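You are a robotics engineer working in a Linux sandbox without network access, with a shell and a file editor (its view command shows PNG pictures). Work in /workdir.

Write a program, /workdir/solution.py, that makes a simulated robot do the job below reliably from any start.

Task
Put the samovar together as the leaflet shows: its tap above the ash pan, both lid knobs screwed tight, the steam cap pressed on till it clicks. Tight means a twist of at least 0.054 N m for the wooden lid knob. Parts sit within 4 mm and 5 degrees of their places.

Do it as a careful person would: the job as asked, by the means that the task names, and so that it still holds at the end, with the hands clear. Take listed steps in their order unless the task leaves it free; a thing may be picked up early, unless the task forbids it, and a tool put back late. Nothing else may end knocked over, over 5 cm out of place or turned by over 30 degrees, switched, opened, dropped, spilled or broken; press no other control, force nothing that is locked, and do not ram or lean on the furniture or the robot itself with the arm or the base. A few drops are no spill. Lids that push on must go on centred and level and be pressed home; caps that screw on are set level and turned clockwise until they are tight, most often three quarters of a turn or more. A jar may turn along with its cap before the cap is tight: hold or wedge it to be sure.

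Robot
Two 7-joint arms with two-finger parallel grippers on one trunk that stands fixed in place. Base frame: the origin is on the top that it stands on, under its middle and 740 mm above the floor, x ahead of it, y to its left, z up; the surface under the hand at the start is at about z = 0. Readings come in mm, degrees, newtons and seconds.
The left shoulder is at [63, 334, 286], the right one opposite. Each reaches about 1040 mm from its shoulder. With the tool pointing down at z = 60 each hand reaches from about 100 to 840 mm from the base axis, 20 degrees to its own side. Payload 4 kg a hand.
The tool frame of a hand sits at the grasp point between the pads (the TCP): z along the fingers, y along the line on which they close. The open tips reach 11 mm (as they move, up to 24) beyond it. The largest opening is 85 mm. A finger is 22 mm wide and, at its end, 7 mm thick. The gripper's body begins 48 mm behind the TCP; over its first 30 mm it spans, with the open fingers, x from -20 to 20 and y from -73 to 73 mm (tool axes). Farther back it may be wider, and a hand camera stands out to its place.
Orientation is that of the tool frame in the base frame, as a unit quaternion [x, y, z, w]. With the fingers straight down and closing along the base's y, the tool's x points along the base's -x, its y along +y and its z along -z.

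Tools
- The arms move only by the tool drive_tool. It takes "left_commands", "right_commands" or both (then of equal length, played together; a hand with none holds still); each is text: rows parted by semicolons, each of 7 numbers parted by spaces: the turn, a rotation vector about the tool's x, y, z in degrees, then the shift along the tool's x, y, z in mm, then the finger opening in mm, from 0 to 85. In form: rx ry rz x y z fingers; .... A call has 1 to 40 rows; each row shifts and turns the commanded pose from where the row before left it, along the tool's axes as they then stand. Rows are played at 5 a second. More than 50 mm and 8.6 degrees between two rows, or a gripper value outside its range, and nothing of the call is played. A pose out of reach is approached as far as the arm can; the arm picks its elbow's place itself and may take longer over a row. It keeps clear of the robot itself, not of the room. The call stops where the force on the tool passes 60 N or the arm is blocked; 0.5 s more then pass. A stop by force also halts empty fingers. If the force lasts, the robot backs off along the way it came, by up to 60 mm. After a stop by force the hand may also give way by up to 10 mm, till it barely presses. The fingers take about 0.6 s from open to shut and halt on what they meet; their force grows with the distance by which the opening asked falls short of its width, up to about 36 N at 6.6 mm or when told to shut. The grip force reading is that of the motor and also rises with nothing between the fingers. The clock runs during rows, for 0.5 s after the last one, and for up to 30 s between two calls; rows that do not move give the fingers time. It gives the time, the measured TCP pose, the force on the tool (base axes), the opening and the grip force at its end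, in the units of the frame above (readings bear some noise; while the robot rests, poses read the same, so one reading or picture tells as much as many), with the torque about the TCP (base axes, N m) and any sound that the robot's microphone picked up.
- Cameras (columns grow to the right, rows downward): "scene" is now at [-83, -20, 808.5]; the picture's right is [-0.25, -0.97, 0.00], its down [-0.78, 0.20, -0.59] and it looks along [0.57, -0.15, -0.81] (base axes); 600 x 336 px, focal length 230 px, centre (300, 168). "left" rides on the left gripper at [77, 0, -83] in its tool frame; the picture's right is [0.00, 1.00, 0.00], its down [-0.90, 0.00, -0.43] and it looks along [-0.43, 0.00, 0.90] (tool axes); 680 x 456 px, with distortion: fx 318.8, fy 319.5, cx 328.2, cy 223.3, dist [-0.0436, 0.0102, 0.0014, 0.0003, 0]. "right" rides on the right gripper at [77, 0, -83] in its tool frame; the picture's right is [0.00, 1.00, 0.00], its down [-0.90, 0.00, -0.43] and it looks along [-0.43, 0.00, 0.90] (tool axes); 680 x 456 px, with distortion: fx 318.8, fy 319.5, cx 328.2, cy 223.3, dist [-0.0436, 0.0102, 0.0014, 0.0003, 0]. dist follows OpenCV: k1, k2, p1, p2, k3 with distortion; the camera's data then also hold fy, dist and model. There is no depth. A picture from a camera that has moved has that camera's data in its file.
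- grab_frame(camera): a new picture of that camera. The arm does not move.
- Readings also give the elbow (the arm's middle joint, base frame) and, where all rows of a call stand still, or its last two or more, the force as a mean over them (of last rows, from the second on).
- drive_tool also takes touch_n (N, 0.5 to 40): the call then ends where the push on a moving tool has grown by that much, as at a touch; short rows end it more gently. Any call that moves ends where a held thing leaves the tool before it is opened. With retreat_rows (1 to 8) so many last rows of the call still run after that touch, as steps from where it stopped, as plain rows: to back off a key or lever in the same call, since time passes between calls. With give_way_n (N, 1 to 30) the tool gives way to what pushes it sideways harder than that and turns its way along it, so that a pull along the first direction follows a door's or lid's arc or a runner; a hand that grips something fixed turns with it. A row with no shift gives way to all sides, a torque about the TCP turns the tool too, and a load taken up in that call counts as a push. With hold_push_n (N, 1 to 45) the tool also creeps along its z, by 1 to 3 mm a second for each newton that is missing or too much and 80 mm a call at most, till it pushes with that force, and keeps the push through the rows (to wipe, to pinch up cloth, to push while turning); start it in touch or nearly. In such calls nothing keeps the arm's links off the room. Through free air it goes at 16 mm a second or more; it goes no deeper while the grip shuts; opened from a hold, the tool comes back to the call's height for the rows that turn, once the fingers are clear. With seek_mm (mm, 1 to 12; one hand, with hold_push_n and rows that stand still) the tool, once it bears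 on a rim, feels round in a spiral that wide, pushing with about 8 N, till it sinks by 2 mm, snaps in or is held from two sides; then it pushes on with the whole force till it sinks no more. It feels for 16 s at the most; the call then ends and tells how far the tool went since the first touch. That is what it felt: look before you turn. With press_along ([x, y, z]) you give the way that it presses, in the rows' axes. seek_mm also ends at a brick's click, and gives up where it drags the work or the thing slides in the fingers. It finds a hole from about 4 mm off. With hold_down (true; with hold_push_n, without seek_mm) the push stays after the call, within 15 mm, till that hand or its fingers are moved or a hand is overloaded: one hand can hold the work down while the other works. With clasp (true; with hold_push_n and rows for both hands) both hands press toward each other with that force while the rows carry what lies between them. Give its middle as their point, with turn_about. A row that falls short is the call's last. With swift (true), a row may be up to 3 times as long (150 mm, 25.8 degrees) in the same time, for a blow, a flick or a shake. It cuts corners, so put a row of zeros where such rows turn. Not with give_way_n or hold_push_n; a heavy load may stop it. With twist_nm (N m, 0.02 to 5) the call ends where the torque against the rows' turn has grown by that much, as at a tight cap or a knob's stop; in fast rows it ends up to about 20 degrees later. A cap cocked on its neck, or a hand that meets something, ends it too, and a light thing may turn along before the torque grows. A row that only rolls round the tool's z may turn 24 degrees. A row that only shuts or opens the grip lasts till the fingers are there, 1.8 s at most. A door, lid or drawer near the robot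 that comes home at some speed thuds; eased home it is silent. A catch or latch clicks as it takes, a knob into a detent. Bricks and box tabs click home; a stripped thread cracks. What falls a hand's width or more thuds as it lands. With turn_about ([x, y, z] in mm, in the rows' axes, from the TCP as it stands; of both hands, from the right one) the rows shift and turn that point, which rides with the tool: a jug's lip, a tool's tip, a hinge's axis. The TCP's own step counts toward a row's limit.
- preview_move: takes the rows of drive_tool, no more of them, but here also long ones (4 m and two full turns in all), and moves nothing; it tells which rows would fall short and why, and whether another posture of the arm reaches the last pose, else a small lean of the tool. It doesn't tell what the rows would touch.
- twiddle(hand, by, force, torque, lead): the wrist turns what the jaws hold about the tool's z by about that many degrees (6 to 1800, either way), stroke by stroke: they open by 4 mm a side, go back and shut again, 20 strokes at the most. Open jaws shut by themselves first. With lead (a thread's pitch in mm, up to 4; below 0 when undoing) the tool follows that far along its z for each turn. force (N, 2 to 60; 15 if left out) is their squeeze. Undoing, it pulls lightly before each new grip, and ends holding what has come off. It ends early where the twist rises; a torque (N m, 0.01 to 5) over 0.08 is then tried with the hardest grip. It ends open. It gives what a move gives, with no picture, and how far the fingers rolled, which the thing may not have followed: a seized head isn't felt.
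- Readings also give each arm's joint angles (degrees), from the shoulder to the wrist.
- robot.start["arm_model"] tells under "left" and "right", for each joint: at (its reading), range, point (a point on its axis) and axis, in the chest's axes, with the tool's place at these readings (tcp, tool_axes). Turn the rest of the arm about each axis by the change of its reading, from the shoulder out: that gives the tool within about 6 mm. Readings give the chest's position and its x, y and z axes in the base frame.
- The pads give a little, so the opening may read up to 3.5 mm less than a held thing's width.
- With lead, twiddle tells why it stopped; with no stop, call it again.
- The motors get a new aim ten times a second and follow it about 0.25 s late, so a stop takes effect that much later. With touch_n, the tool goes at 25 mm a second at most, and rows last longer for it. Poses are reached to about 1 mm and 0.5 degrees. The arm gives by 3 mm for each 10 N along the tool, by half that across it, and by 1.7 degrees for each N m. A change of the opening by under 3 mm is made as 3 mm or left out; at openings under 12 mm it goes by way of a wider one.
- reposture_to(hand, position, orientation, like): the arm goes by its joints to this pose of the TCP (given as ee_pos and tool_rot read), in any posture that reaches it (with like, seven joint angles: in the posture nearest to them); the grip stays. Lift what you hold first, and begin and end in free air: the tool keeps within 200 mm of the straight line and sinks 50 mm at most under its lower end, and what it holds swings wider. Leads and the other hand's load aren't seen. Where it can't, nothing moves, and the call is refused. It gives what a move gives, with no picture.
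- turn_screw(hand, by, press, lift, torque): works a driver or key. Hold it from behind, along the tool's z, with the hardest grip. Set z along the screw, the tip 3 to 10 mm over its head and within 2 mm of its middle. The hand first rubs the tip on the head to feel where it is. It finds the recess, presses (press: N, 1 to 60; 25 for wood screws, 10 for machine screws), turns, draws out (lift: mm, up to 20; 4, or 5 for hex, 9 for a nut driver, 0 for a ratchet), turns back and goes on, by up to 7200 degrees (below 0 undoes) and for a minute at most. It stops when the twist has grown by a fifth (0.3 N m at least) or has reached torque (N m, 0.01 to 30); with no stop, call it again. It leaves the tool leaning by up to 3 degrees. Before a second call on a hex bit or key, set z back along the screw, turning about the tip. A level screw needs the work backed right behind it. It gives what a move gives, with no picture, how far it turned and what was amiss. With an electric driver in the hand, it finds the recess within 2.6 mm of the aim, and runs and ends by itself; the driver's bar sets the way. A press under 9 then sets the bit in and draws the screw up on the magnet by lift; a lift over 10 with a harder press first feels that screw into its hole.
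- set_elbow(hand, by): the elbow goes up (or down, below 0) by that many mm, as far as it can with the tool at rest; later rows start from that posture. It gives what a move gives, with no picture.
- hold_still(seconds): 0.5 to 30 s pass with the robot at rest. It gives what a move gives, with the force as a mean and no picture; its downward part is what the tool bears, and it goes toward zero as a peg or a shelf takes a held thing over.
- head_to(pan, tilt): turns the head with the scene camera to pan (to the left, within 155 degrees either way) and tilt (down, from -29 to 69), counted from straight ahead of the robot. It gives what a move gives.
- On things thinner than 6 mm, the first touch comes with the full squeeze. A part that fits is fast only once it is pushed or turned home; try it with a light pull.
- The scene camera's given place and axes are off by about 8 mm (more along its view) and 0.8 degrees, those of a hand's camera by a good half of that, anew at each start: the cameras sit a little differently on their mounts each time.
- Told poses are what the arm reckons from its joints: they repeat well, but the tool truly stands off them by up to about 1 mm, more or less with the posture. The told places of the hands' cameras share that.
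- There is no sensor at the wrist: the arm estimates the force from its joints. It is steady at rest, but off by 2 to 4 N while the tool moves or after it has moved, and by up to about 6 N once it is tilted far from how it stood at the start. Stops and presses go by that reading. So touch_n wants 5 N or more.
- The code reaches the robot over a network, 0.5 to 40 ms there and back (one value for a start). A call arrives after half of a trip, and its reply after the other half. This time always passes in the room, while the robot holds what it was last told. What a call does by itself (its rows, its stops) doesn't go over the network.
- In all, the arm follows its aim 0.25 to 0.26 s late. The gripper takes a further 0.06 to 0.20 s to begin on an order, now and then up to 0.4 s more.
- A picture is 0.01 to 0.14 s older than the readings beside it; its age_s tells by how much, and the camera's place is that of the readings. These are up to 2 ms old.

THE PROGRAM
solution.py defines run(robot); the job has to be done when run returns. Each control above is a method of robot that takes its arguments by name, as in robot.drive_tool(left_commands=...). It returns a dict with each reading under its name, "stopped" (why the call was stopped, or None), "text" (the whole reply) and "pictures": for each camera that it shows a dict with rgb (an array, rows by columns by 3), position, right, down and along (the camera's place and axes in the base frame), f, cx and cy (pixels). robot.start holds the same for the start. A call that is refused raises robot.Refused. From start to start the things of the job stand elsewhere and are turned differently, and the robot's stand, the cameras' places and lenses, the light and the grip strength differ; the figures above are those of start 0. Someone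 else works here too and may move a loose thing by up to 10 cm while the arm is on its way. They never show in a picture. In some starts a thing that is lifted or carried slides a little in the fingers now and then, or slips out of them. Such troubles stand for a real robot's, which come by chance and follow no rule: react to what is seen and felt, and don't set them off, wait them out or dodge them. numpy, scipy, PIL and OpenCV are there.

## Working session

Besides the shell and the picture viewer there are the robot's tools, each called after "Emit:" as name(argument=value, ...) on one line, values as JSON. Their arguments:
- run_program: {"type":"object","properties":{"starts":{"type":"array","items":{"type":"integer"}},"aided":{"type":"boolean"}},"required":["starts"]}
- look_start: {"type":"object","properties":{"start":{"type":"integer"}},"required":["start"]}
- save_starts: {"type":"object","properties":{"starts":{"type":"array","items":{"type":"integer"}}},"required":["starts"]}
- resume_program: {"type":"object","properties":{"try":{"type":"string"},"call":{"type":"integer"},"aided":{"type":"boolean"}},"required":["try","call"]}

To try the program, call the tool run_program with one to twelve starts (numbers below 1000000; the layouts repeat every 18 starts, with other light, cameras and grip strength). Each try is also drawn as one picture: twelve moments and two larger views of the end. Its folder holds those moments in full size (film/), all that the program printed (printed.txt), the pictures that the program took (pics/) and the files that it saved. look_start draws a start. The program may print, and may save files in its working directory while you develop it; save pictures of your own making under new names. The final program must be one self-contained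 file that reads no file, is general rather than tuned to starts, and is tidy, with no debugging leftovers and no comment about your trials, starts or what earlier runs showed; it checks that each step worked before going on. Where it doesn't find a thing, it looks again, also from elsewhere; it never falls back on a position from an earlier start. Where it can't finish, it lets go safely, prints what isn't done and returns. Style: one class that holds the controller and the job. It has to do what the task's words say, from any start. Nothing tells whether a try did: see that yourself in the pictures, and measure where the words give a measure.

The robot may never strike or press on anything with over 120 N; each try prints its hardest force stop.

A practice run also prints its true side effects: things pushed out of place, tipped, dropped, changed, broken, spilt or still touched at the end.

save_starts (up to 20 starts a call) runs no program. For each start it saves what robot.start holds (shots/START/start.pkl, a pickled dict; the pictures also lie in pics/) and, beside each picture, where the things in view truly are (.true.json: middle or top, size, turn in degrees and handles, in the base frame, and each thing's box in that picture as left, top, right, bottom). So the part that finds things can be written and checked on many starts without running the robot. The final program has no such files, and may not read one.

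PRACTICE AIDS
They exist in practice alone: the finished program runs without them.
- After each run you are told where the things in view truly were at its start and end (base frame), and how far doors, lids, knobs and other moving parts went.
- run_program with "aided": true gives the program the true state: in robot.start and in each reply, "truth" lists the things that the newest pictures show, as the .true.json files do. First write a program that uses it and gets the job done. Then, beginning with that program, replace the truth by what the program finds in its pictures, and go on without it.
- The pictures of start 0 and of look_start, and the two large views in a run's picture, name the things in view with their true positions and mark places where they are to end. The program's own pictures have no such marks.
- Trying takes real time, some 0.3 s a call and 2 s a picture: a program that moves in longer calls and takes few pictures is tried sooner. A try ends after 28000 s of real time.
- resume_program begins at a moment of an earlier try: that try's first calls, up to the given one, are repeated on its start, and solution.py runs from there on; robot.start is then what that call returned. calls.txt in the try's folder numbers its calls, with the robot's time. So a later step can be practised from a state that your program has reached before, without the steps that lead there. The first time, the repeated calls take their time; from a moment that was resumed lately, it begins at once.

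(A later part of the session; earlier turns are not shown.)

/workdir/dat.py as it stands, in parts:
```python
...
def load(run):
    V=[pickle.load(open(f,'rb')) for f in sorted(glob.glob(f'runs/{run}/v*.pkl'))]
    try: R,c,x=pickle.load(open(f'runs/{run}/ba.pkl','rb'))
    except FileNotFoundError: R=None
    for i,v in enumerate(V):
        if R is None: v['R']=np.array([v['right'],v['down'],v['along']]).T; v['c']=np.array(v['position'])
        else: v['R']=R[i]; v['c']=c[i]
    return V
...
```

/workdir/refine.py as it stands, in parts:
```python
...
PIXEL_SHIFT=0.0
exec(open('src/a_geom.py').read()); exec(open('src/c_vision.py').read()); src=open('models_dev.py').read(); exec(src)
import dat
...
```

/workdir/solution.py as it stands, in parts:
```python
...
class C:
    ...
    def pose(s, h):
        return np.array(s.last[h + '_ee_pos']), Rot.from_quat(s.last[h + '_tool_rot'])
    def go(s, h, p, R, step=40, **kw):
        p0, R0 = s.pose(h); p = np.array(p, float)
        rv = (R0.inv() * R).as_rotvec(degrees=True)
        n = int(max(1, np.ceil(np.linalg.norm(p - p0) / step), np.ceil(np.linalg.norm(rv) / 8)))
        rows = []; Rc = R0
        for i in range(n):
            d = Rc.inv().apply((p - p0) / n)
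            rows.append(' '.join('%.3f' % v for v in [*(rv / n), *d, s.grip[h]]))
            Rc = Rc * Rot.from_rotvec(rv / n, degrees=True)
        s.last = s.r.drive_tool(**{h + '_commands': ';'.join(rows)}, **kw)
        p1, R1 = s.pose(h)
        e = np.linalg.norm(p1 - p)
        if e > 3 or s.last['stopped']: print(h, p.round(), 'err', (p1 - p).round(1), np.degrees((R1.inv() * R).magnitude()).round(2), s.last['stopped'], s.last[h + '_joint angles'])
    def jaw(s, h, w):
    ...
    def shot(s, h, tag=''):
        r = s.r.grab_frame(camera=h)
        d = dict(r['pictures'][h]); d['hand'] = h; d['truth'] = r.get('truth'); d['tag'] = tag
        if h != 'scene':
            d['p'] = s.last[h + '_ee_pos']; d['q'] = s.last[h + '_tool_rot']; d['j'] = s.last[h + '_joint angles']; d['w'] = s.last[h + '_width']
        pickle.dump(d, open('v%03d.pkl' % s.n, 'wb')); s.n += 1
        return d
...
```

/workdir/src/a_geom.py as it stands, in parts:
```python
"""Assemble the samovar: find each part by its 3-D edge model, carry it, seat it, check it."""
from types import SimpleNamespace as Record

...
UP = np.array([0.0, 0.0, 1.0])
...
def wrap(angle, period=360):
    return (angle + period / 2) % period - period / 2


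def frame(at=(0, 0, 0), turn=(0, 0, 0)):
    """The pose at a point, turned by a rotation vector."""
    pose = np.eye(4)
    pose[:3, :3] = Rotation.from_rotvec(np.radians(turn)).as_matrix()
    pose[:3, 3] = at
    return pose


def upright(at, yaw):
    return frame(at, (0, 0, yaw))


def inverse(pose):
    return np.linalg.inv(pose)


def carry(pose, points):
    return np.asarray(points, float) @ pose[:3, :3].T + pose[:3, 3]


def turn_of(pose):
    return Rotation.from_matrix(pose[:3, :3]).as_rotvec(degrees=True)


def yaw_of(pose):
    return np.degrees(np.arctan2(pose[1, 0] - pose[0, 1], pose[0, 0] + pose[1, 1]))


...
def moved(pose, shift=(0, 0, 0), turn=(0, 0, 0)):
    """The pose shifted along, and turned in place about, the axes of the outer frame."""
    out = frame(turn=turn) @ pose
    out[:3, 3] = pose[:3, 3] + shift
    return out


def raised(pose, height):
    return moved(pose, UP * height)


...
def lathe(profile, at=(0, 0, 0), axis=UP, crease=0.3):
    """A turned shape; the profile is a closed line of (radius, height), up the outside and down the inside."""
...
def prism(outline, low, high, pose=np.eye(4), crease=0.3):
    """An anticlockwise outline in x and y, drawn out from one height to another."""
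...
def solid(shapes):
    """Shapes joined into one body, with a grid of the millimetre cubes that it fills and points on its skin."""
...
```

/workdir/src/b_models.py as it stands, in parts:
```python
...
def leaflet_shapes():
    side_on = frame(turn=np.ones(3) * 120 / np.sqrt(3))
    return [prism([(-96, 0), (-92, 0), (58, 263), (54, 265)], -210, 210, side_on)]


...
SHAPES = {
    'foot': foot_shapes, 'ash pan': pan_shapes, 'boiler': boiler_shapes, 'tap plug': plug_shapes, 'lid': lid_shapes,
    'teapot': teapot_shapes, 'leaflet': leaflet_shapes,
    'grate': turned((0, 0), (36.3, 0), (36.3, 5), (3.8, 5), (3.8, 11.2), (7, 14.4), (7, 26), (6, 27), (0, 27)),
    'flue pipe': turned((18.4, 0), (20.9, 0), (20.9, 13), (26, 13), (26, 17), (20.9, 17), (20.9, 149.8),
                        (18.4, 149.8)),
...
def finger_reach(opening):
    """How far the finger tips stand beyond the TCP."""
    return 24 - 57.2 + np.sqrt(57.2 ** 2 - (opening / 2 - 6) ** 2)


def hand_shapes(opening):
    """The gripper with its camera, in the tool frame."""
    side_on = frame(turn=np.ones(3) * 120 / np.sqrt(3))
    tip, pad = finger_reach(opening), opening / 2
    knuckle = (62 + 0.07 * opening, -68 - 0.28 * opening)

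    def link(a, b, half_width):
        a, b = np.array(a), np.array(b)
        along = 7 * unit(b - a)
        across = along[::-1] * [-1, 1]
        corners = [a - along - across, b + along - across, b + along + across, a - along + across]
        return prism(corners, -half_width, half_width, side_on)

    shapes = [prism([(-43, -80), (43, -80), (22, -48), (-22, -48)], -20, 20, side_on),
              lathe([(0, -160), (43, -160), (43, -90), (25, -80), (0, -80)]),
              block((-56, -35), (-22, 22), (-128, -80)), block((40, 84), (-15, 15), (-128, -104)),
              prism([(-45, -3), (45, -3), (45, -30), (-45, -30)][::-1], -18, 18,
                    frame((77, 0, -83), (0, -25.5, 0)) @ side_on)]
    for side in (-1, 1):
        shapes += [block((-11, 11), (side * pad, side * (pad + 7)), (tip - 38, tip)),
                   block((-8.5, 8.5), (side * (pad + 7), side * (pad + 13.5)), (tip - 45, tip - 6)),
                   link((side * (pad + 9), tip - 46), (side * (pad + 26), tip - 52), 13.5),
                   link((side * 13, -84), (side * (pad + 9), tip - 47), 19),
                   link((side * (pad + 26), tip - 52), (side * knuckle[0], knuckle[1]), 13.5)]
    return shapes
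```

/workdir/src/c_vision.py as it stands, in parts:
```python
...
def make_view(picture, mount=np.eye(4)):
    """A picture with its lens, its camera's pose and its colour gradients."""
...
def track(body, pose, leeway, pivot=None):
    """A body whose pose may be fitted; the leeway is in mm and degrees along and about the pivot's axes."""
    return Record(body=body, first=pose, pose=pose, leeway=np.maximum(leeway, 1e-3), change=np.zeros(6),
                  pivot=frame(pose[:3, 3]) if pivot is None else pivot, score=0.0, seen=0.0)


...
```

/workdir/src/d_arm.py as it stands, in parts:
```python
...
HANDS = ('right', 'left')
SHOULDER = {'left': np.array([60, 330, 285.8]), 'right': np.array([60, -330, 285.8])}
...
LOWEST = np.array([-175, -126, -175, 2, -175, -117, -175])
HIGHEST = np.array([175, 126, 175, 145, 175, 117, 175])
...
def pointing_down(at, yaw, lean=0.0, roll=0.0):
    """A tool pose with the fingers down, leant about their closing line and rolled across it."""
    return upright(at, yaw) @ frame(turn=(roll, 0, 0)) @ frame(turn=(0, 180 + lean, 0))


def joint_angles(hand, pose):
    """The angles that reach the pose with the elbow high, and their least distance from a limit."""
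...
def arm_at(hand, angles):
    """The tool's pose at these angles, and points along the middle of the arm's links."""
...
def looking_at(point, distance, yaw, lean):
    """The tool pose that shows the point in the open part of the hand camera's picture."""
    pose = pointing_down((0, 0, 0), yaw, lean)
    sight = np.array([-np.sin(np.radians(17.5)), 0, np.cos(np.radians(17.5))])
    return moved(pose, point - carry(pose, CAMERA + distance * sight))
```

```bash
cd /workdir && python - <<'EOF'
s=open('src/b_models.py').read()
s=s.replace("prism([(-96, 0), (-92, 0), (58, 263), (54, 265)], -210, 210, side_on)","prism([(-96, 0), (96, 0), (62, 265), (54, 265)], -210, 210, side_on)")
s=s.replace("prism([(-45, -3), (45, -3), (45, -30), (-45, -30)][::-1], -18, 18,","prism([(-45, -30), (45, -30), (45, -3), (-45, -3)], -18, 18,")
open('src/b_models.py','w').write(s)
s=open('src/a_geom.py').read()
s=s.replace("from types import","from functools import lru_cache\nfrom itertools import product\nfrom types import")
open('src/a_geom.py','w').write(s)
EOF
cat >> src/b_models.py <<'EOF'


@lru_cache(maxsize=None)
def body_of(kind):
    return solid(SHAPES[kind]())


@lru_cache(maxsize=None)
def hand_body(opening):
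    return solid(hand_shapes(opening))
EOF
cat > src/e_steps.py <<'EOF'


# ---------------------------------------------------------------- the leaflet's steps

ALL_ROUND = range(0, 360, 30)


def step(name, base, seat, depth, grips, spins=(0,), kind=None, way=-UP):
    """A part's seat on its base, how deep and which way it goes in, its grips, and the turns that leave it alike."""
    return Record(name=name, kind=kind or name, base=base, seat=frame(seat), depth=depth, grips=grips, spins=spins,
                  way=np.array(way, float))


def pinches(at, width, bite, yaws=ALL_ROUND, leans=(0, -10, 10, -20, 20), roll=0, spare=14, about=(0,)):
    """Grips as tool poses in the part's frame, with the finger tips a bite beyond the point that they pinch."""
    return [Record(pose=upright((0, 0, 0), turn) @ pointing_down(at, yaw, lean, roll if yaw < 180 else -roll)
                   @ frame(UP * (bite - finger_reach(width))), width=width, opening=min(width + spare, 85), lean=lean)
            for turn in about for yaw in yaws for lean in leans]


STEPS = [
    step('ash pan', 'foot', (0, -19.3, 20), 69, way=(0, 1, 0),
         grips=pinches((0, -41, 13), 15.8, 5, [90], (-20, -30)) + pinches((0, -41, 13), 15.8, 5, [270], (20, 30))),
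    step('grate', 'foot', (0, 0, 66), 18, pinches((0, 0, 20), 14, 9), ALL_ROUND),
    step('boiler', 'foot', (0, 0, 72), 12,
         pinches((0, 60.6, 115), 3, 12, (0, 180), (0, -10, 10), roll=8, spare=22, about=(0, 45, 135, 180, 225, 315))),
    step('tap plug', 'boiler', (0, -95, 28.7), 21.3, pinches((0, 0, 38), 27.8, 7, (90, 270)), (0, 180)),
    step('flue pipe', 'boiler', (0, 0, 16.5), 13, pinches((0, 0, 138), 41.8, 13), ALL_ROUND),
    step('lid', 'boiler', (0, 0, 119), 38, pinches((0, 0, 16), 49.6, 2.5, range(45, 360, 90), (0,), spare=12)),
    step('steam cap', 'lid', (0, 44, 12.5), 7, pinches((0, 0, 9), 15.8, 5), ALL_ROUND),
    step('left knob', 'lid', (-47, 0, 12.5), 9, pinches((0, 0, 16), 20.8, 8, leans=(0,)), ALL_ROUND, 'knob'),
    step('right knob', 'lid', (47, 0, 12.5), 9, pinches((0, 0, 16), 20.8, 8, leans=(0,)), ALL_ROUND, 'knob'),
    step('crown', 'flue pipe', (0, 0, 135.8), 14, pinches((0, 0, 36), 76.6, 9), ALL_ROUND),
    step('teapot', 'crown', (0, 0, 33.7), 7,
         pinches((66, 0, 44), 8, 18, [0], (0, 10, 20)) + pinches((66, 0, 44), 8, 18, [180], (0, -10, -20))),
    step('strainer', 'teapot', (0, 0, 33.9), 31.7, pinches((0, 0, 37), 53.8, 4), ALL_ROUND),
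    step('teapot lid', 'strainer', (0, 0, 34.3), 6.3, pinches((0, 0, 24), 13.4, 5.5), ALL_ROUND),
]
EOF
cat > src/f_job.py <<'EOF'


# ---------------------------------------------------------------- the controller and the job

STANDING = np.array([5, 5, 1, 0, 0, 5])
SEATED = np.array([3, 3, 3, 2, 2, 4])


class Setback(Exception):
    """Something went wrong that another attempt may mend."""


class SamovarAssembler:
    def __init__(self, robot):
        self.robot, self.state = robot, robot.start
        self.opening = dict.fromkeys(HANDS, 85.0)
        self.mounts = {hand: Record(change=np.zeros(6)) for hand in HANDS}
        kinds = {'foot': 'foot', 'leaflet': 'leaflet', **{s.name: s.kind for s in STEPS}}
        self.parts = {name: Record(name=name, kind=kind, body=body_of(kind), pose=None, seated=name == 'foot')
                      for name, kind in kinds.items()}
        self.held = None
        self.stack_views = []

    # ------------------------------------------------------------ moving

    def tool(self, hand):
        pose = frame(self.state[hand + '_ee_pos'])
        pose[:3, :3] = Rotation.from_quat(self.state[hand + '_tool_rot']).as_matrix()
        return pose

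    def drive(self, hand, steps, **options):
        """Play steps, each a pose relative to the one before; tells whether the call was stopped."""
        rows = [' '.join('%.3f' % v for v in [*turn_of(s), *s[:3, 3], self.opening[hand]]) for s in steps]
        self.state = self.robot.drive_tool(**{hand + '_commands': ';'.join(rows)}, **options)
        return self.state['stopped']

    def glide(self, hand, goal, pace=25.0, **options):
        """Move straight to a pose nearby, by so many mm a row; tells whether the call was stopped."""
        change = inverse(self.tool(hand)) @ goal
        shift, turn = change[:3, 3], turn_of(change)
        count = int(np.clip(np.ceil(max(np.linalg.norm(shift) / pace, np.linalg.norm(turn) / 7)), 1, 38))
        poses = [frame(shift * share, turn * share) for share in np.linspace(0, 1, count + 1)]
        return self.drive(hand, [inverse(a) @ b for a, b in zip(poses, poses[1:])] + [np.eye(4)], **options)

    def settle(self, hand, goal):
        for _ in range(3):
            miss = inverse(self.tool(hand)) @ goal
            if np.linalg.norm(miss[:3, 3]) < 0.25 and np.linalg.norm(turn_of(miss)) < 0.15:
                break
            self.glide(hand, goal)

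    def jaws(self, hand, opening):
        self.opening[hand] = opening
        self.drive(hand, [np.eye(4)])
        return self.state[hand + '_width']

    def obstacles(self, *ignored):
        """A search tree of points on the things around, and on the robot's posts."""
        posts = [lathe([(0, 0), (radius, 0), (radius, height), (0, height)], (x, y, 0)).rows[::12, :3] for
                 x, y, radius, height in ((0, 0, 45, 130), (-110, 0, 30, 800), (60, 330, 55, 220), (60, -330, 55, 220))]
        things = [carry(p.pose, p.body.rough if p.name == 'leaflet' else p.body.skin) for p in self.parts.values()
                  if p.pose is not None and not any(p is other for other in (*ignored, self.held and self.held.part))]
        return cKDTree(np.vstack(posts + things))

    def room_at(self, hand, angles, obstacles):
        """How much room the arm, its hand and their load have at these angles, up to 40 mm."""
        pose, links = arm_at(hand, angles)
        points = hand_body(round(self.state[hand + '_width'])).rough
        if self.held and self.held.hand == hand:
            points = np.vstack([points, carry(self.held.pose, self.held.part.body.rough)])
        points = carry(pose, points)
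        return min(40, points[:, 2].min() - 8, obstacles.query(points, distance_upper_bound=40)[0].min(),
                   obstacles.query(links[4:], distance_upper_bound=105)[0].min() - 65)

    def travel(self, hand, goal):
        """Go to a pose by the joints, by way of higher postures where things are in the way."""
        here, (there, margin) = np.array(self.state[hand + '_joint angles']), joint_angles(hand, goal)
        if margin < 1:
            raise Setback('a pose is out of reach')
        obstacles = self.obstacles()
        needed = min(28, 0.7 * self.room_at(hand, here, obstacles), 0.7 * self.room_at(hand, there, obstacles))
        ups, downs = higher_postures(hand, here), higher_postures(hand, there)

        @lru_cache(maxsize=None)
        def is_clear(a, b):
            between = np.linspace(a, b, int(np.abs(np.subtract(a, b)) @ [4, 4, 3, 3, 2, 2, 1] / 6) + 2)
            return all(self.room_at(hand, angles, obstacles) >= needed for angles in between)

        for up, down in sorted(product(range(len(ups)), range(len(downs))), key=sum):
            way = [*ups[:up + 1], *downs[down::-1]]
            if all(is_clear(a, b) for a, b in zip(way, way[1:])):
                break
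        else:
            raise Setback('there is no clear way')
        for angles in way[1:]:
            pose = goal if angles is way[-1] else arm_at(hand, angles)[0]
            self.state = self.robot.reposture_to(hand=hand, position=pose[:3, 3].tolist(), like=list(angles),
                                                 orientation=Rotation.from_matrix(pose[:3, :3]).as_quat().tolist())
            if self.state['stopped']:
                raise Setback('the arm was stopped: ' + self.state['stopped'])

    def park(self, hand):
        goal = pointing_down((300, 540 * np.sign(SHOULDER[hand][1]), 380), 180)
        if np.linalg.norm(self.tool(hand)[:3, 3] - goal[:3, 3]) > 20:
            self.travel(hand, goal)

    def make_way_for(self, hand):
        self.park(HANDS[hand == HANDS[0]])

    # ------------------------------------------------------------ seeing

    def look(self, hand):
        self.state = self.robot.hold_still(seconds=0.5)
        change = self.mounts[hand].change
        view = make_view(self.robot.grab_frame(camera=hand)['pictures'][hand], frame(change[:3], change[3:]))
        view.hand, view.tool = hand, self.tool(hand)
        view.screens = [(hand_body(round(self.state[hand + '_width'])), view.tool)]
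        if self.held and self.held.hand == hand:
            self.held.part.pose = view.tool @ self.held.pose
        return view

    def scenery(self, *ignored):
        return [(p.body, p.pose) for p in self.parts.values()
                if p.pose is not None and p.name != 'leaflet' and not any(p is other for other in ignored)]

    def look_around(self, hand, part, yaws, lean=-5):
        """Views of a part from close by, from about these sides."""
        top = carry(part.pose, part.body.rough)[:, 2].max()
        point = np.r_[part.pose[:2, 3], max(top - 25, (top + part.pose[2, 3]) / 2)]
        obstacles, views = self.obstacles(), []
        for yaw in yaws:
            for distance, turn, more in product((175, 215, 270), (0, 25, -25, 50, -50), (0, -15, 15, -30)):
                pose = looking_at(point, distance + 0.4 * np.ptp(part.body.rough[:, 0]), yaw + turn, lean + more)
                angles, margin = joint_angles(hand, pose)
                if margin > 3 and self.room_at(hand, angles, obstacles) > 30:
                    self.travel(hand, pose)
                    views.append(self.look(hand))
                    break
        return views

    def measure(self, part, views, leeway=STANDING, reach=4.5):
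        """Fit a part's pose to the views, starting from where it is thought to be."""
        others = self.scenery(part)
        pose, _ = best_shift(views, part.body, part.pose, reach, others)
        found = fit([track(part.body, pose, leeway)], views, others, (2, 1.5, 1, 1, 0.8, 0.8))
        part.pose = found.pose
        return found

    def calibrate(self, hand, views):
        """Find how the camera sits on the hand, from views of the parts from several sides."""
        self.make_way_for(hand)
        views = views + self.look_around(hand, self.parts['foot'], (45, 135, 225, 315), -15)
        parts = [p for p in self.parts.values() if p.pose is not None and p.name != 'leaflet']
        tracks = [track(p.body, p.pose, STANDING) for p in parts]
        fit(tracks, views, scales=(6, 5, 4, 3, 2, 1.5, 1, 1, 0.8), mount=self.mounts[hand])
        for part, found in zip(parts, tracks):
            part.pose = found.pose
        return tracks

    # ------------------------------------------------------------ choosing grips

    def goal_of(self, step):
        base, yaw = self.parts[step.base].pose, yaw_of(self.parts['foot'].pose)
        return upright(carry(upright(base[:3, 3], yaw_of(base)), step.seat[:3, 3]), yaw)

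    def cost_at(self, hand, pose, opening, obstacles, rise):
        """How awkward it is to stand at the pose and rise from it; infinite where that cannot be done."""
        reached = [joint_angles(hand, raised(pose, height)) for height in (0, rise)]
        margin = min(margin for _, margin in reached)
        if margin < 4 or np.abs(reached[0][0] - reached[1][0]).max() > 60:
            return np.inf
        links = arm_at(hand, reached[0][0])[1][4:]
        points = carry(pose, hand_body(round(opening)).skin[::3])
        room = min(15, points[:, 2].min() - 5, obstacles.query(links)[0].min() - 75,
                   *[obstacles.query(points + UP * height, distance_upper_bound=15)[0].min() for height in (0, 20, 40)])
        return np.inf if room < 3.5 else 40 / room + 40 / min(margin, 25)

    def plan(self, step, goal, rise, hands=HANDS):
        """The hand, grip and turn of the goal with which the part is best taken from where it is to the goal."""
        part = self.parts[step.name]
        obstacles, costs = self.obstacles(part), {}

        def cost(hand, pose, opening, height):
            key = (hand, *np.round(pose[:3] * [10, 10, 10, 1]).ravel())
            if key not in costs:
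                costs[key] = self.cost_at(hand, pose, opening, obstacles, height)
            return costs[key]

        best = Record(cost=np.inf)
        for grip, hand in product(sorted(step.grips, key=lambda g: abs(g.lean)), hands):
            total = abs(grip.lean) / 4 + 2 * HANDS.index(hand)
            if total + 8 < best.cost:
                total += cost(hand, part.pose @ grip.pose, grip.opening, 55)
            for spin in step.spins if total + 4 < best.cost else ():
                spun = goal @ upright((0, 0, 0), spin)
                whole = total + cost(hand, spun @ grip.pose, min(grip.opening, grip.width + 8), rise)
                if whole < best.cost:
                    best = Record(cost=whole, hand=hand, grip=grip, spin=spin)
        return best if best.cost < np.inf else None

    def rise_over_stack(self, goal):
        top = max(carry(p.pose, p.body.rough)[:, 2].max() for p in self.parts.values() if p.seated)
        return top + 22 - goal[2, 3]

    # ------------------------------------------------------------ taking and placing

    def take(self, step, hand, grip):
        part = self.parts[step.name]
        self.jaws(hand, 85)
        yaw = yaw_of(part.pose @ grip.pose @ frame(turn=(0, 180, 0)))
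        views = self.look_around(hand, part, (yaw + 100, yaw - 100))
        self.measure(part, views)
        top = carry(part.pose, part.body.rough)[:, 2].max()
        above = top + 45 - (part.pose @ grip.pose)[2, 3]
        self.travel(hand, raised(part.pose @ grip.pose, above))
        views.append(self.look(hand))
        found = self.measure(part, views)
        self.note('take', part, found)
        self.jaws(hand, grip.opening)
        self.settle(hand, raised(part.pose @ grip.pose, above - 12))
        if self.glide(hand, part.pose @ grip.pose, 5, touch_n=8):
            raise Setback('the fingers met something')
        self.settle(hand, part.pose @ grip.pose)
        width = self.jaws(hand, 0)
        view = self.look(hand)
        found = fit([track(part.body, part.pose, [1, 2, 0.2, 1, 0.3, 2], view.tool)], [view], self.scenery(part),
                    (2, 1.5, 1, 1, 0.8))
        self.note('grip %.1f' % width, part, found)
        self.held = Record(part=part, hand=hand, grip=grip, pose=inverse(view.tool) @ found.pose, width=width)
        self.glide(hand, raised(view.tool, 55), 8)

    def check_load(self, view):
        held = self.held
        found = fit([track(held.part.body, view.tool @ held.pose, [3, 0.5, 3, 1, 4, 1], view.tool)], [view], (),
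                    (2, 1.5, 1, 1, 0.8))
        self.note('load %.1f' % self.state[held.hand + '_width'], held.part, found)

    def put(self, step, spin):
        hand, part, base = self.held.hand, self.held.part, self.parts[step.base]
        goal = self.goal_of(step) @ upright((0, 0, 0), spin)
        way = goal[:3, :3] @ upright((0, 0, 0), -spin)[:3, :3] @ step.way
        end = goal @ inverse(self.held.pose)
        front = moved(end, -way * (step.depth + 5) + UP * (way[2] == 0))
        self.travel(hand, raised(moved(end, (front - end)[:3, 3] * [1, 1, 0]), self.rise_over_stack(goal)))
        self.glide(hand, front, 5, touch_n=8)
        self.settle(hand, front)
        view = self.look(hand)
        self.check_load(view)
        self.insert(step, hand, end, way)
        self.let_go(step)

    def insert(self, step, hand, end, way):
        self.glide(hand, moved(end, UP * 0.8) if way[2] == 0 else raised(end, -3), 2, touch_n=6)
        self.note('insert', self.held.part, short=(self.tool(hand) - end)[:3, 3])

    def let_go(self, step):
        hand, part, grip = self.held.hand, self.held.part, self.held.grip
        part.pose = self.tool(hand) @ self.held.pose
        self.jaws(hand, min(grip.opening, grip.width + 8))
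        self.held = None
        top = carry(part.pose, part.body.rough)[:, 2].max()
        self.glide(hand, raised(self.tool(hand), max(top + 50 - self.tool(hand)[2, 3], 40)), 8)
        self.jaws(hand, 85)

    def assemble(self, step):
        part, base = self.parts[step.name], self.parts[step.base]
        goal = self.goal_of(step)
        plan = self.plan(step, goal, self.rise_over_stack(goal))
        self.make_way_for(plan.hand)
        if not self.stack_views or self.stack_views[0].hand != plan.hand:
            self.stack_views = self.look_around(plan.hand, base, (110, 250))
        self.note('base', base, self.measure(base, self.stack_views, STANDING if base.name == 'foot' else SEATED))
        self.take(step, plan.hand, plan.grip)
        self.put(step, plan.spin)
        self.stack_views = self.look_around(plan.hand, part, (110, 250))
        self.note('seated', part, self.measure(part, self.stack_views, SEATED))
        part.seated = True


def run(robot):
    SamovarAssembler(robot).run()
EOF
cat >> src/d_arm.py <<'EOF'


def higher_postures(hand, angles):
    """The posture and ever higher ones: straight up while that is in reach, then drawn back at the shoulder."""
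    postures = [np.array(angles)]
    for _ in range(6):
        higher, margin = joint_angles(hand, raised(arm_at(hand, postures[-1])[0], 60))
        if margin < 3 or np.abs(higher - postures[-1]).max() > 45:
            higher = np.clip(postures[-1] + [0, -7, 0, 0, 0, 7, 0], LOWEST + 2, HIGHEST - 2)
        postures.append(higher)
    return [tuple(posture.tolist()) for posture in postures]
EOF
cat > dev.py <<'EOF'


# ================================================================ practice only
import pickle, base64, time
np.set_printoptions(precision=1, suppress=True, linewidth=200)
TRUE = {'samovar foot': 'foot', 'fire grate': 'grate', 'samovar boiler': 'boiler', 'flue pipe': 'flue pipe', 'boiler lid': 'lid',
        'teapot crown': 'crown', 'porcelain teapot': 'teapot', 'tea strainer': 'strainer', 'teapot lid': 'teapot lid', 'ash pan': 'ash pan',
        'tap plug': 'tap plug', 'wooden lid knob': 'knob', 'steam cap': 'steam cap', 'samovar leaflet': 'leaflet'}
OFFSET = {'boiler': (0, -27.7), 'teapot': (-1.7, 0)}
def true_pose(t):
    kind = TRUE[t['name']]
    return upright([*t['centre'][:2], t['foot_top_z'][0]], t['yaw']) @ frame([*-np.array(OFFSET.get(kind, (0, 0))), 0])
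class Spy:
    def __init__(s, robot, n=0): s.r, s.n, s.start, s.Refused, s.truth, s.log = robot, n, robot.start, robot.Refused, [], []
    def __getattr__(s, k):
        def call(**kw):
            s.n += 1
            try: r = getattr(s.r, k)(**kw)
            except s.Refused as e:
                print('REFUSED', s.n, k, str(e)[:150]); raise
            if r.get('truth'): s.truth = r['truth']
            s.log.append('%d %s %s -> %s' % (s.n, k, str(kw)[:260], r['text'][:900] if k != 'grab_frame' else ''))
            return r
        return call
class Dev(SamovarAssembler):
    loud = True
    def __init__(s, robot):
        super().__init__(Spy(robot)); s.shots = []; s.lines = []
    def say(s, *a):
        line = ' '.join(str(x) for x in (s.robot.n, *a)); s.lines.append(line)
        if s.loud: print(line)
    def note(s, what, part, found=None, **more):
        out = [what, part.name]
        if found is not None:
            out += ['%.2f/%d' % (found.score, found.seen), found.change]
            ts = [t for t in s.robot.truth if TRUE.get(t['name']) == part.kind]
            if ts:
                t = min(ts, key=lambda t: np.linalg.norm(true_pose(t)[:3, 3] - found.pose[:3, 3])); T = true_pose(t)
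                out += ['err', (found.pose - T)[:3, 3], '%.1f' % wrap(yaw_of(found.pose) - t['yaw']), 'tilt', t['tilt']]
        for k, v in more.items(): out += [k, v]
        if found is None and s.held: out += ['F', s.state[s.held.hand + '_ft_force'], str(s.state['stopped'])[:30]]
        s.say(*out)
    def look(s, hand):
        v = super().look(hand); v.n = s.robot.n
        s.shots.append(dict(n=s.robot.n, hand=hand, tool=v.tool, w=s.state[hand + '_width'], mount=s.mounts[hand].change.copy(), truth=s.robot.truth,
                            poses={k: p.pose for k, p in s.parts.items()}, held=s.held and s.held.part.name))
        return v
    def from_truth(s, truth):
        knobs = sorted([t for t in truth if t['name'] == 'wooden lid knob'], key=lambda t: t['centre'][1])
        for t in truth:
            k = TRUE.get(t['name'])
            if k and k != 'knob': s.parts[k].pose = true_pose(t)
        if len(knobs) == 2:
            for k, t in zip(('left knob', 'right knob'), knobs): s.parts[k].pose = true_pose(t)
    def mark(s):
        pickle.dump(dict(n=s.robot.n, opening=s.opening, mounts={h: m.change for h, m in s.mounts.items()},
                         parts={k: {a: b for a, b in vars(p).items() if a != 'body'} for k, p in s.parts.items()},
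                         held=s.held and dict(vars(s.held), part=s.held.part.name)), open('state%03d.pkl' % s.robot.n, 'wb'))
    def restore(s):
        d = pickle.loads(base64.b64decode(STATE)); s.robot.n = d['n']; s.opening = d['opening']
        for h, m in d['mounts'].items(): s.mounts[h].change = m
        for k, p in d['parts'].items(): vars(s.parts[k]).update(p)
        s.held = d['held'] and Record(**dict(d['held'], part=s.parts[d['held']['part']]))
        s.state = s.robot.r.start
    def finish(s):
        pickle.dump(s.shots, open('shots.pkl', 'wb')); open('log.txt', 'w').write('\n'.join(s.robot.log)); open('lines.txt', 'w').write('\n'.join(s.lines))
def run(robot):
    d = Dev(robot)
    try:
        if STATE: d.restore()
        experiment(d)
    except Exception:
        import traceback; print(traceback.format_exc()[-900:])
    finally: d.finish()
EOF
cat > build.py <<'EOF'
"""build.py [experiment.py [state.pkl]] : no arguments makes the final file"""
import sys,glob,base64
s=''.join(open(f).read() for f in sorted(glob.glob('src/*.py')))
if len(sys.argv)>1:
    s+=open('dev.py').read()+'\nSTATE = %r\n'%(base64.b64encode(open(sys.argv[2],'rb').read()).decode() if len(sys.argv)>2 else '')+open(sys.argv[1]).read()
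compile(s,'solution.py','exec'); open('solution.py','w').write(s); print(len(s.splitlines()),'lines')
EOF
cat > x1.py <<'EOF'
def prepare(d):
    d.from_truth(d.robot.start['truth'])
    views = {}
    for h in HANDS:
        T = d.tool(h)
        if T[2, 3] < 330: d.glide(h, raised(T, 335 - T[2, 3]))
    for h in ('left', 'right'):
        d.make_way_for(h); sg = np.sign(SHOULDER[h][1]); views[h] = []
        for x, y, yaw in ((600, 230, 180), (520, 60, 180 - 80 * sg), (420, 430, 180 + 70 * sg)):
            d.travel(h, pointing_down((x, sg * y, 335), yaw)); views[h].append(d.look(h)); d.from_truth(d.robot.truth)
    for h in ('left', 'right'):
        tr = d.calibrate(h, views[h]); d.say('mount', h, d.mounts[h].change.round(2).tolist(), [round(t.score, 2) for t in tr if t.seen > 30])
    d.mark()
def experiment(d):
    if not STATE: prepare(d)
    for st in STEPS[:6]:
        if not d.parts[st.name].seated: d.assemble(st); d.mark()
EOF
python build.py x1.py
cat > fake.py <<'EOF'
"""a kinematic stand-in to catch plain bugs: python fake.py START"""
import sys,pickle,json,glob,os,numpy as np,time
src=open('solution.py').read(); exec(src)
st=sys.argv[1]; S=pickle.load(open(f'shots/{st}/start.pkl','rb')); truth=[]
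for f in glob.glob(f'shots/{st}/pics/*.true.json'):
    for t in json.load(open(f))['things']:
        if not any(t['name']==u['name'] and t['centre']==u['centre'] for u in truth): truth.append(t)
class Fake:
    class Refused(Exception): pass
    def __init__(s): s.start=dict(S,truth=truth); s.s=dict(s.start)
    def put(s,h,T,q=None):
        s.s=dict(s.s); s.s[h+'_ee_pos']=T[:3,3].tolist(); s.s[h+'_tool_rot']=Rotation.from_matrix(T[:3,:3]).as_quat().tolist()
        if q is None:
            q,m=joint_angles(h,T); assert m>0,('reach',T)
        s.s[h+'_joint angles']=list(q); return s.s
    def T(s,h): return frame(s.s[h+'_ee_pos'],Rotation.from_quat(s.s[h+'_tool_rot']).as_rotvec(degrees=True))
    def drive_tool(s,**k):
        h='left' if 'left_commands' in k else 'right'; T=s.T(h)
        for r in k[h+'_commands'].split(';'):
            v=[float(x) for x in r.split()]; T=T@frame(v[3:6],v[:3])
        s.put(h,T); s.s[h+'_width']=v[6]; return s.s
    def reposture_to(s,hand,position,orientation,like): return s.put(hand,frame(position,Rotation.from_quat(orientation).as_rotvec(degrees=True)),like)
    def hold_still(s,seconds): return s.s
    def grab_frame(s,camera):
        P=s.T(camera)@frame((77,0,-83),(-20,-20,88.37)); p=dict(S['pictures'][camera],position=P[:3,3],right=P[:3,0],down=P[:3,1],along=P[:3,2]); p['rgb']=p['rgb']*0
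        return dict(pictures={camera:p},text='',truth=truth)
os.makedirs('/tmp/fake',exist_ok=True); os.chdir('/tmp/fake'); t=time.time()
best_shift=lambda views,body,pose,*a,**k:(pose,1)
run(Fake()); print(time.time()-t)
EOF
python fake.py 0 | cut -c1-160
```

```text
973 lines
34 mount left [0.0, 0.0, 0.0, 0.0, 0.0, 0.0] [np.float64(0.0), np.float64(0.0), np.float64(0.0), np.float64(0.0), np.float64(0.0), np.float64(0.0), np.float64(0
47 mount right [0.0, 0.0, 0.0, 0.0, 0.0, 0.0] [np.float64(0.0), np.float64(0.0), np.float64(0.0), np.float64(0.0), np.float64(0.0), np.float64(0.0), np.float64(
53 base foot 0.00/986 [0. 0. 0. 0. 0. 0.] err [0. 0. 0.] 0.0 tilt 0
63 take ash pan 0.00/613 [0. 0. 0. 0. 0. 0.] err [0. 0. 0.] 0.0 tilt 0
69 grip 0.0 ash pan 0.00/44 [0. 0. 0. 0. 0. 0.] err [ 0.  0. -0.] 0.0 tilt 0
74 load 0.0 ash pan 0.00/44 [0. 0. 0. 0. 0. 0.] err [-24.9 136.6  13. ] -31.0 tilt 0
75 insert ash pan short [ 0.  -0.   0.8] F [0.0, 0.0, 0.0] None
84 seated ash pan 0.00/99 [0. 0. 0. 0. 0. 0.] err [-87.6 175.8  12.8] -31.0 tilt 0
84 base foot 0.00/970 [0. 0. 0. 0. 0. 0.] err [0. 0. 0.] 0.0 tilt 0
94 take grate 0.00/472 [0. 0. 0. 0. 0. 0.] err [0. 0. 0.] 0.0 tilt 0
100 grip 0.0 grate 0.00/82 [0. 0. 0. 0. 0. 0.] err [0. 0. 0.] 0.0 tilt 0
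106 load 0.0 grate 0.00/82 [0. 0. 0. 0. 0. 0.] err [-103.  291.   81.] 149.0 tilt 0
107 insert grate short [ 0.  0. -3.] F [0.0, 0.0, 0.0] None
116 seated grate 0.00/230 [0. 0. 0. 0. 0. 0.] err [-103.  291.   55.] 149.0 tilt 0
116 base foot 0.00/804 [0. 0. 0. 0. 0. 0.] err [0. 0. 0.] 0.0 tilt 0
126 take boiler 0.00/1786 [0. 0. 0. 0. 0. 0.] err [0. 0. 0.] 0.0 tilt 0
132 grip 0.0 boiler 0.00/437 [0. 0. 0. 0. 0. 0.] err [ 0.  0. -0.] 0.0 tilt 0
138 load 0.0 boiler 0.00/437 [0. 0. 0. 0. 0. 0.] err [ 84.7 262.5  81. ] -31.0 tilt 0
139 insert boiler short [-0.  0. -3.] F [0.0, 0.0, 0.0] None
148 seated boiler 0.00/1247 [0. 0. 0. 0. 0. 0.] err [ 84.7 262.5  61. ] -31.0 tilt 0
148 base boiler 0.00/1247 [0. 0. 0. 0. 0. 0.] err [ 84.7 262.5  61. ] -31.0 tilt 0
161 take tap plug 0.00/221 [0. 0. 0. 0. 0. 0.] err [0. 0. 0.] 0.0 tilt 0
167 grip 0.0 tap plug 0.00/41 [0. 0. 0. 0. 0. 0.] err [ 0.  0. -0.] 0.0 tilt 0
172 load 0.0 tap plug 0.00/41 [0. 0. 0. 0. 0. 0.] err [101.6 353.7 116. ] -31.0 tilt 0
173 insert tap plug short [ 0. -0. -3.] F [0.0, 0.0, 0.0] None
183 seated tap plug 0.00/117 [0. 0. 0. 0. 0. 0.] err [101.6 353.7  86.7] -31.0 tilt 0
183 base boiler 0.00/927 [0. 0. 0. 0. 0. 0.] err [ 84.7 262.5  61. ] -31.0 tilt 0
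193 take flue pipe 0.00/621 [0. 0. 0. 0. 0. 0.] err [0. 0. 0.] 0.0 tilt 0
199 grip 0.0 flue pipe 0.00/204 [0. 0. 0. 0. 0. 0.] err [0. 0. 0.] 0.0 tilt 0
205 load 0.0 flue pipe 0.00/204 [0. 0. 0. 0. 0. 0.] err [118.  399.   95.5] -31.0 tilt 0
206 insert flue pipe short [-0. -0. -3.] F [0.0, 0.0, 0.0] None
215 seated flue pipe 0.00/385 [0. 0. 0. 0. 0. 0.] err [118.  399.   74.5] -31.0 tilt 0
215 base boiler 0.00/947 [0. 0. 0. 0. 0. 0.] err [ 84.7 262.5  61. ] -31.0 tilt 0
225 take lid 0.00/1198 [0. 0. 0. 0. 0. 0.] err [0. 0. 0.] 0.0 tilt 0
231 grip 0.0 lid 0.00/293 [0. 0. 0. 0. 0. 0.] err [ 0. -0.  0.] 0.0 tilt 0
239 load 0.0 lid 0.00/293 [0. 0. 0. 0. 0. 0.] err [  61. -204.  223.] -32.0 tilt 0
240 insert lid short [ 0.  0. -3.] F [0.0, 0.0, 0.0] None
249 seated lid 0.00/508 [0. 0. 0. 0. 0. 0.] err [  61. -204.  177.] -32.0 tilt 0
19.413997173309326
```

```bash
cd /workdir && sed -i 's/\[round(t.score, 2) for t in tr if t.seen > 30\]/[round(float(t.score), 2) for t in tr if t.seen > 30]/' x1.py && python build.py x1.py
```

```text
973 lines
```

Emit:
run_program(starts=[0], aided=true)

```text
start 0: the program ran to its end; ended at 598 s after 290 calls; force stops 0; side effects: none; picture: runs/009_start0/film.png
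truly, at the start (base frame, mm): samovar foot middle [506.0, -165.0, 42.0], turned 58.0 degrees; fire grate middle [609.0, -456.0, 22.0], turned 89.0 degrees; samovar boiler middle [449.0, -428.0, 71.0], turned 89.0 degrees; flue pipe middle [388.0, -564.0, 83.0], turned 89.0 degrees; boiler lid middle [445.0, 39.0, 19.0], turned 90.0 degrees; teapot crown middle [575.0, 13.0, 29.0], turned 90.0 degrees; porcelain teapot middle [521.0, 193.0, 41.0], turned 180.0 degrees; tea strainer middle [646.0, 172.0, 29.0], turned 90.0 degrees; teapot lid middle [400.0, 194.0, 23.0], turned 90.0 degrees; ash pan middle [610.0, -351.0, 21.0], turned 89.0 degrees; tap plug middle [485.0, -569.0, 35.0], turned 89.0 degrees; wooden lid knob middle [650.0, -13.0, 21.0], turned 90.0 degrees; wooden lid knob middle [650.0, 42.0, 21.0], turned 90.0 degrees; steam cap middle [651.0, 97.0, 17.0], turned 90.0 degrees; boiler board middle [501.0, -454.0, 11.0], turned 89.0 degrees; samovar leaflet middle [206.0, 71.0, 133.0], turned 93.0 degrees
truly, at the end (base frame, mm): samovar foot middle [506.0, -165.0, 42.0], turned 58.0 degrees; fire grate middle [505.0, -165.0, 76.0], turned -92.0 degrees; samovar boiler middle [529.0, -179.0, 135.0], turned 59.0 degrees; flue pipe middle [505.0, -165.0, 167.0], turned 57.0 degrees; boiler lid middle [506.0, -164.0, 201.0], turned 56.0 degrees; teapot crown middle [575.0, 13.0, 29.0], turned 90.0 degrees; porcelain teapot middle [521.0, 193.0, 41.0], turned 180.0 degrees; tea strainer middle [646.0, 172.0, 29.0], turned 90.0 degrees; teapot lid middle [400.0, 194.0, 23.0], turned 90.0 degrees; ash pan middle [522.0, -175.0, 33.0], turned 58.0 degrees; tap plug middle [639.0, -234.0, 8.0], turned 152.0 degrees; wooden lid knob middle [650.0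, -13.0, 21.0], turned 90.0 degrees; wooden lid knob middle [650.0, 42.0, 21.0], turned 90.0 degrees; teapot board middle [526.0, 113.0, 4.0], turned 90.0 degrees; boiler board middle [502.0, -454.0, 11.0], turned 89.0 degrees; samovar leaflet middle [206.0, 71.0, 133.0], turned 93.0 degrees
0. ] err [-0.9 -0.  -3.5] 0.1 tilt 0
120 load 13.5 grate 0.22/140 [ 0.2  0.2 -1.2 -0.7  1.4  0. ] err [-1.   1.5 -1.5] -0.2 tilt 0
121 insert grate short [ 0.6  1.5 -2.7] F [1.5, 3.5, 0.8] None
130 seated grate 0.25/177 [-0.1 -0.3 -0.7 -0.3  0.7  0. ] err [ 1.  -0.3 -3.6] -0.2 tilt 0
130 base foot 0.47/798 [-0.3  0.5 -0.9  0.  -0.  -0.3] err [-0.8  0.3 -5.1] -0.2 tilt 0
140 take boiler 0.42/1777 [ 0.1  0.2 -0.9 -0.   0.  -0.4] err [ 0.9  1.4 -2.4] -0.1 tilt 0
151 grip 4.1 boiler 0.29/439 [-0.  -0.3 -0.   0.3  0.2 -0.1] err [ 0.   0.3 -2.7] -1.0 tilt 0
160 load 4.1 boiler 0.27/446 [ 0.1  0.   0.4 -0.1 -0.1  0. ] err [ 1.2 -1.  -1.1] -2.0 tilt 0
161 insert boiler short [-0.2  0.3  3. ] F [0.5, -0.3, -4.3] stopped in row 10 (right hand)
170 seated boiler 0.48/1232 [-0.5  0.4 -1.4  0.3  0.5  0.5] err [ 0.7  0.8 -3.2] -1.0 tilt 0
170 base boiler 0.49/1233 [-0.3  0.1 -0.2  0.1  0.2  0.2] err [ 0.4  0.9 -3.4] -0.8 tilt 0
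183 take tap plug 0.33/218 [-0.2 -0.1 -0.9 -0.   0.   0.6] err [ 1.1 -1.2 -0.9] 1.4 tilt 0
190 grip 28.1 tap plug 0.29/93 [-0.2  1.1 -0.   0.1  0.  -0.3] err [ 0.9 -1.2 -0.8] 1.7 tilt 3
198 load 28.1 tap plug 0.25/92 [ 0.6  0.1 -0.1  0.2 -2.2 -0.1] err [-0.5 -1.9 -0. ] 1.8 tilt 3
199 insert tap plug short [ 1.1 -0.2 22.4] F [-0.4, -0.5, 2.9] stopped in row 8 (right hand):
208 seated tap plug 0.19/150 [ 0.2  0.2  1.2 -0.   0.2  0.3] err [-53.1  16.7 127.9] -94.0 tilt 100
208 base boiler 0.36/1037 [ 0.7 -0.6 -0.2 -0.2 -0.8  0.3] err [-0.4 -2.6 -3.6] -0.5 tilt 0
218 take flue pipe 0.37/429 [ 0.5 -0.1 -0.7  0.  -0.   0.4] err [-2.8 -0.3 -0.9] 0.8 tilt 0
229 grip 42.1 flue pipe 0.33/220 [-0.1  0.9  0.   0.2 -0.1 -0.3] err [-1.  -1.  -0.9] 1.1 tilt 1
238 load 42.1 flue pipe 0.34/229 [-0.6  0.1  1.1  0.   0.1 -0. ] err [-1.8  0.4 -2.5] 1.1 tilt 1
239 insert flue pipe short [-0.6  0.6  5.9] F [0.0, 1.3, 1.0] stopped in row 10 (right hand)
248 seated flue pipe 0.56/386 [ 1.   1.4 -1.2  0.6 -0.3  0.9] err [-0.4 -1.3 -2.4] 1.5 tilt 0
248 base boiler 0.47/964 [ 0.2  0.6 -0.4  0.5 -0.5  0.4] err [ 0.3  0.4 -4.1] -0.1 tilt 0
258 take lid 0.33/1201 [-0.3 -0.  -1.6 -0.  -0.   0.3] err [-1.2 -1.1 -2.3] 1.2 tilt 0
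269 grip 50.0 lid 0.17/401 [ 0.2 -0.3  0.  -0.   0.1  0.1] err [ 0.2  1.  -2.4] 1.1 tilt 0
280 load 50.0 lid 0.24/411 [-0.1 -0.   0.2 -0.4  1.   0. ] err [ 0.4  0.3 -1.8] 1.1 tilt 0
281 insert lid short [0.4 0.5 1. ] F [-0.9, 1.2, -0.1] stopped in row 24 (right hand)
290 seated lid 0.47/528 [-0.4 -0.  -1.9  0.1 -0.7 -0.7] err [-2.  -1.4 -4. ] 0.9 tilt 0
```

```bash
cd /workdir && head -12 runs/009_start0/lines.txt && grep -E '^(15[0-9]|16[01]|19[6-9]) ' runs/009_start0/log.txt | cut -c1-620 | sed -n '1,3p;9,16p'
```

```text
34 mount left [4.18, -0.86, 3.33, 0.16, 0.55, -0.34] [0.54, 0.65, 0.67, 0.53, 0.67, 0.78, 0.82, 0.79, 0.68, 0.68, 0.54, 0.84]
47 mount right [0.19, -0.35, -0.88, -0.17, -0.08, 0.1] [0.37, 0.4, 0.28, 0.4, 0.18, 0.19, 0.3, 0.39, 0.31, 0.31, 0.3, 0.23, 0.16, 0.31]
53 base foot 0.40/983 [-0.4 -0.3 -1.5 -0.  -0.   0.2] err [-1.7 -1.2 -3.3] -0.1 tilt 0
63 take ash pan 0.40/611 [ 0.8  0.2 -0.4  0.  -0.  -0. ] err [ 0.7 -1.2 -1.6] -0.1 tilt 0
72 grip 15.9 ash pan 0.45/74 [ 0.4  1.2  0.1 -0.1  0.2  0.2] err [ 1.2 -2.3 -2. ] 0.8 tilt 0
80 load 15.9 ash pan 0.50/74 [-0.9  0.3  1.2 -0.3 -0.6 -0.5] err [-2.1 -2.6 -1.6] 1.5 tilt 1
81 insert ash pan short [ 1.3 -0.5  1.3] F [2.3, 0.4, -0.9] stopped in row 38 (right hand)
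90 seated ash pan 0.42/129 [-0.3 -0.  -0.1  0.3  0.1  0.2] err [-1.7 -2.  -2.3] 0.0 tilt 0
90 base foot 0.39/969 [-0.3 -0.5 -1.  -0.  -0.   0.1] err [-2.  -1.6 -4.2] 0.0 tilt 0
100 take grate 0.28/470 [-0.5 -0.1 -1.4 -0.  -0.   0. ] err [-1.6 -0.8 -3.5] 0.1 tilt 0
111 grip 13.5 grate 0.12/137 [ 0.   0.3 -0.  -0.1 -0.  -0. ] err [-0.9 -0.  -3.5] 0.1 tilt 0
120 load 13.5 grate 0.22/140 [ 0.2  0.2 -1.2 -0.7  1.4  0. ] err [-1.   1.5 -1.5] -0.2 tilt 0
150 hold_still {'seconds': 0.5} -> time_s: 340.0
151 grab_frame {'camera': 'right'} -> 
152 drive_tool {'right_commands': '-0.000 -0.000 0.000 0.010 -1.152 -7.772 0.000;-0.000 -0.000 0.000 0.010 -1.152 -7.772 0.000;-0.000 -0.000 0.000 0.010 -1.152 -7.772 0.000;-0.000 -0.000 0.000 0.010 -1.152 -7.772 0.000;-0.000 -0.000 0.000 0.010 -1.152 -7.772 0.000;-0.000 -0. -> time_s: 342.4
158 drive_tool {'right_commands': '0.155 -0.279 0.297 0.286 0.295 -0.025 0.000;0.000 0.000 0.000 0.000 0.000 0.000 0.000'} -> time_s: 352.3
159 hold_still {'seconds': 0.5} -> time_s: 353.3
160 grab_frame {'camera': 'right'} -> 
161 drive_tool {'right_commands': '0.019 0.013 0.027 -0.018 0.212 1.911 0.000;0.019 0.013 0.027 -0.019 0.212 1.911 0.000;0.019 0.013 0.027 -0.019 0.213 1.911 0.000;0.019 0.013 0.027 -0.019 0.214 1.910 0.000;0.019 0.013 0.027 -0.020 0.214 1.910 0.000;0.019 0.013 0.027 -0.020  -> time_s: 355.9
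196 drive_tool {'right_commands': '0.061 0.084 -0.047 -0.242 0.320 0.251 0.000;0.000 0.000 0.000 0.000 0.000 0.000 0.000'} -> time_s: 429.8
197 hold_still {'seconds': 0.5} -> time_s: 430.8
198 grab_frame {'camera': 'right'} -> 
199 drive_tool {'right_commands': '0.004 0.006 -0.003 0.325 0.012 1.940 0.000;0.004 0.006 -0.003 0.325 0.012 1.940 0.000;0.004 0.006 -0.003 0.325 0.012 1.940 0.000;0.004 0.006 -0.003 0.325 0.012 1.940 0.000;0.004 0.006 -0.003 0.325 0.013 1.940 0.000;0.004 0.006 -0.003 0.324  -> time_s: 432.9
```

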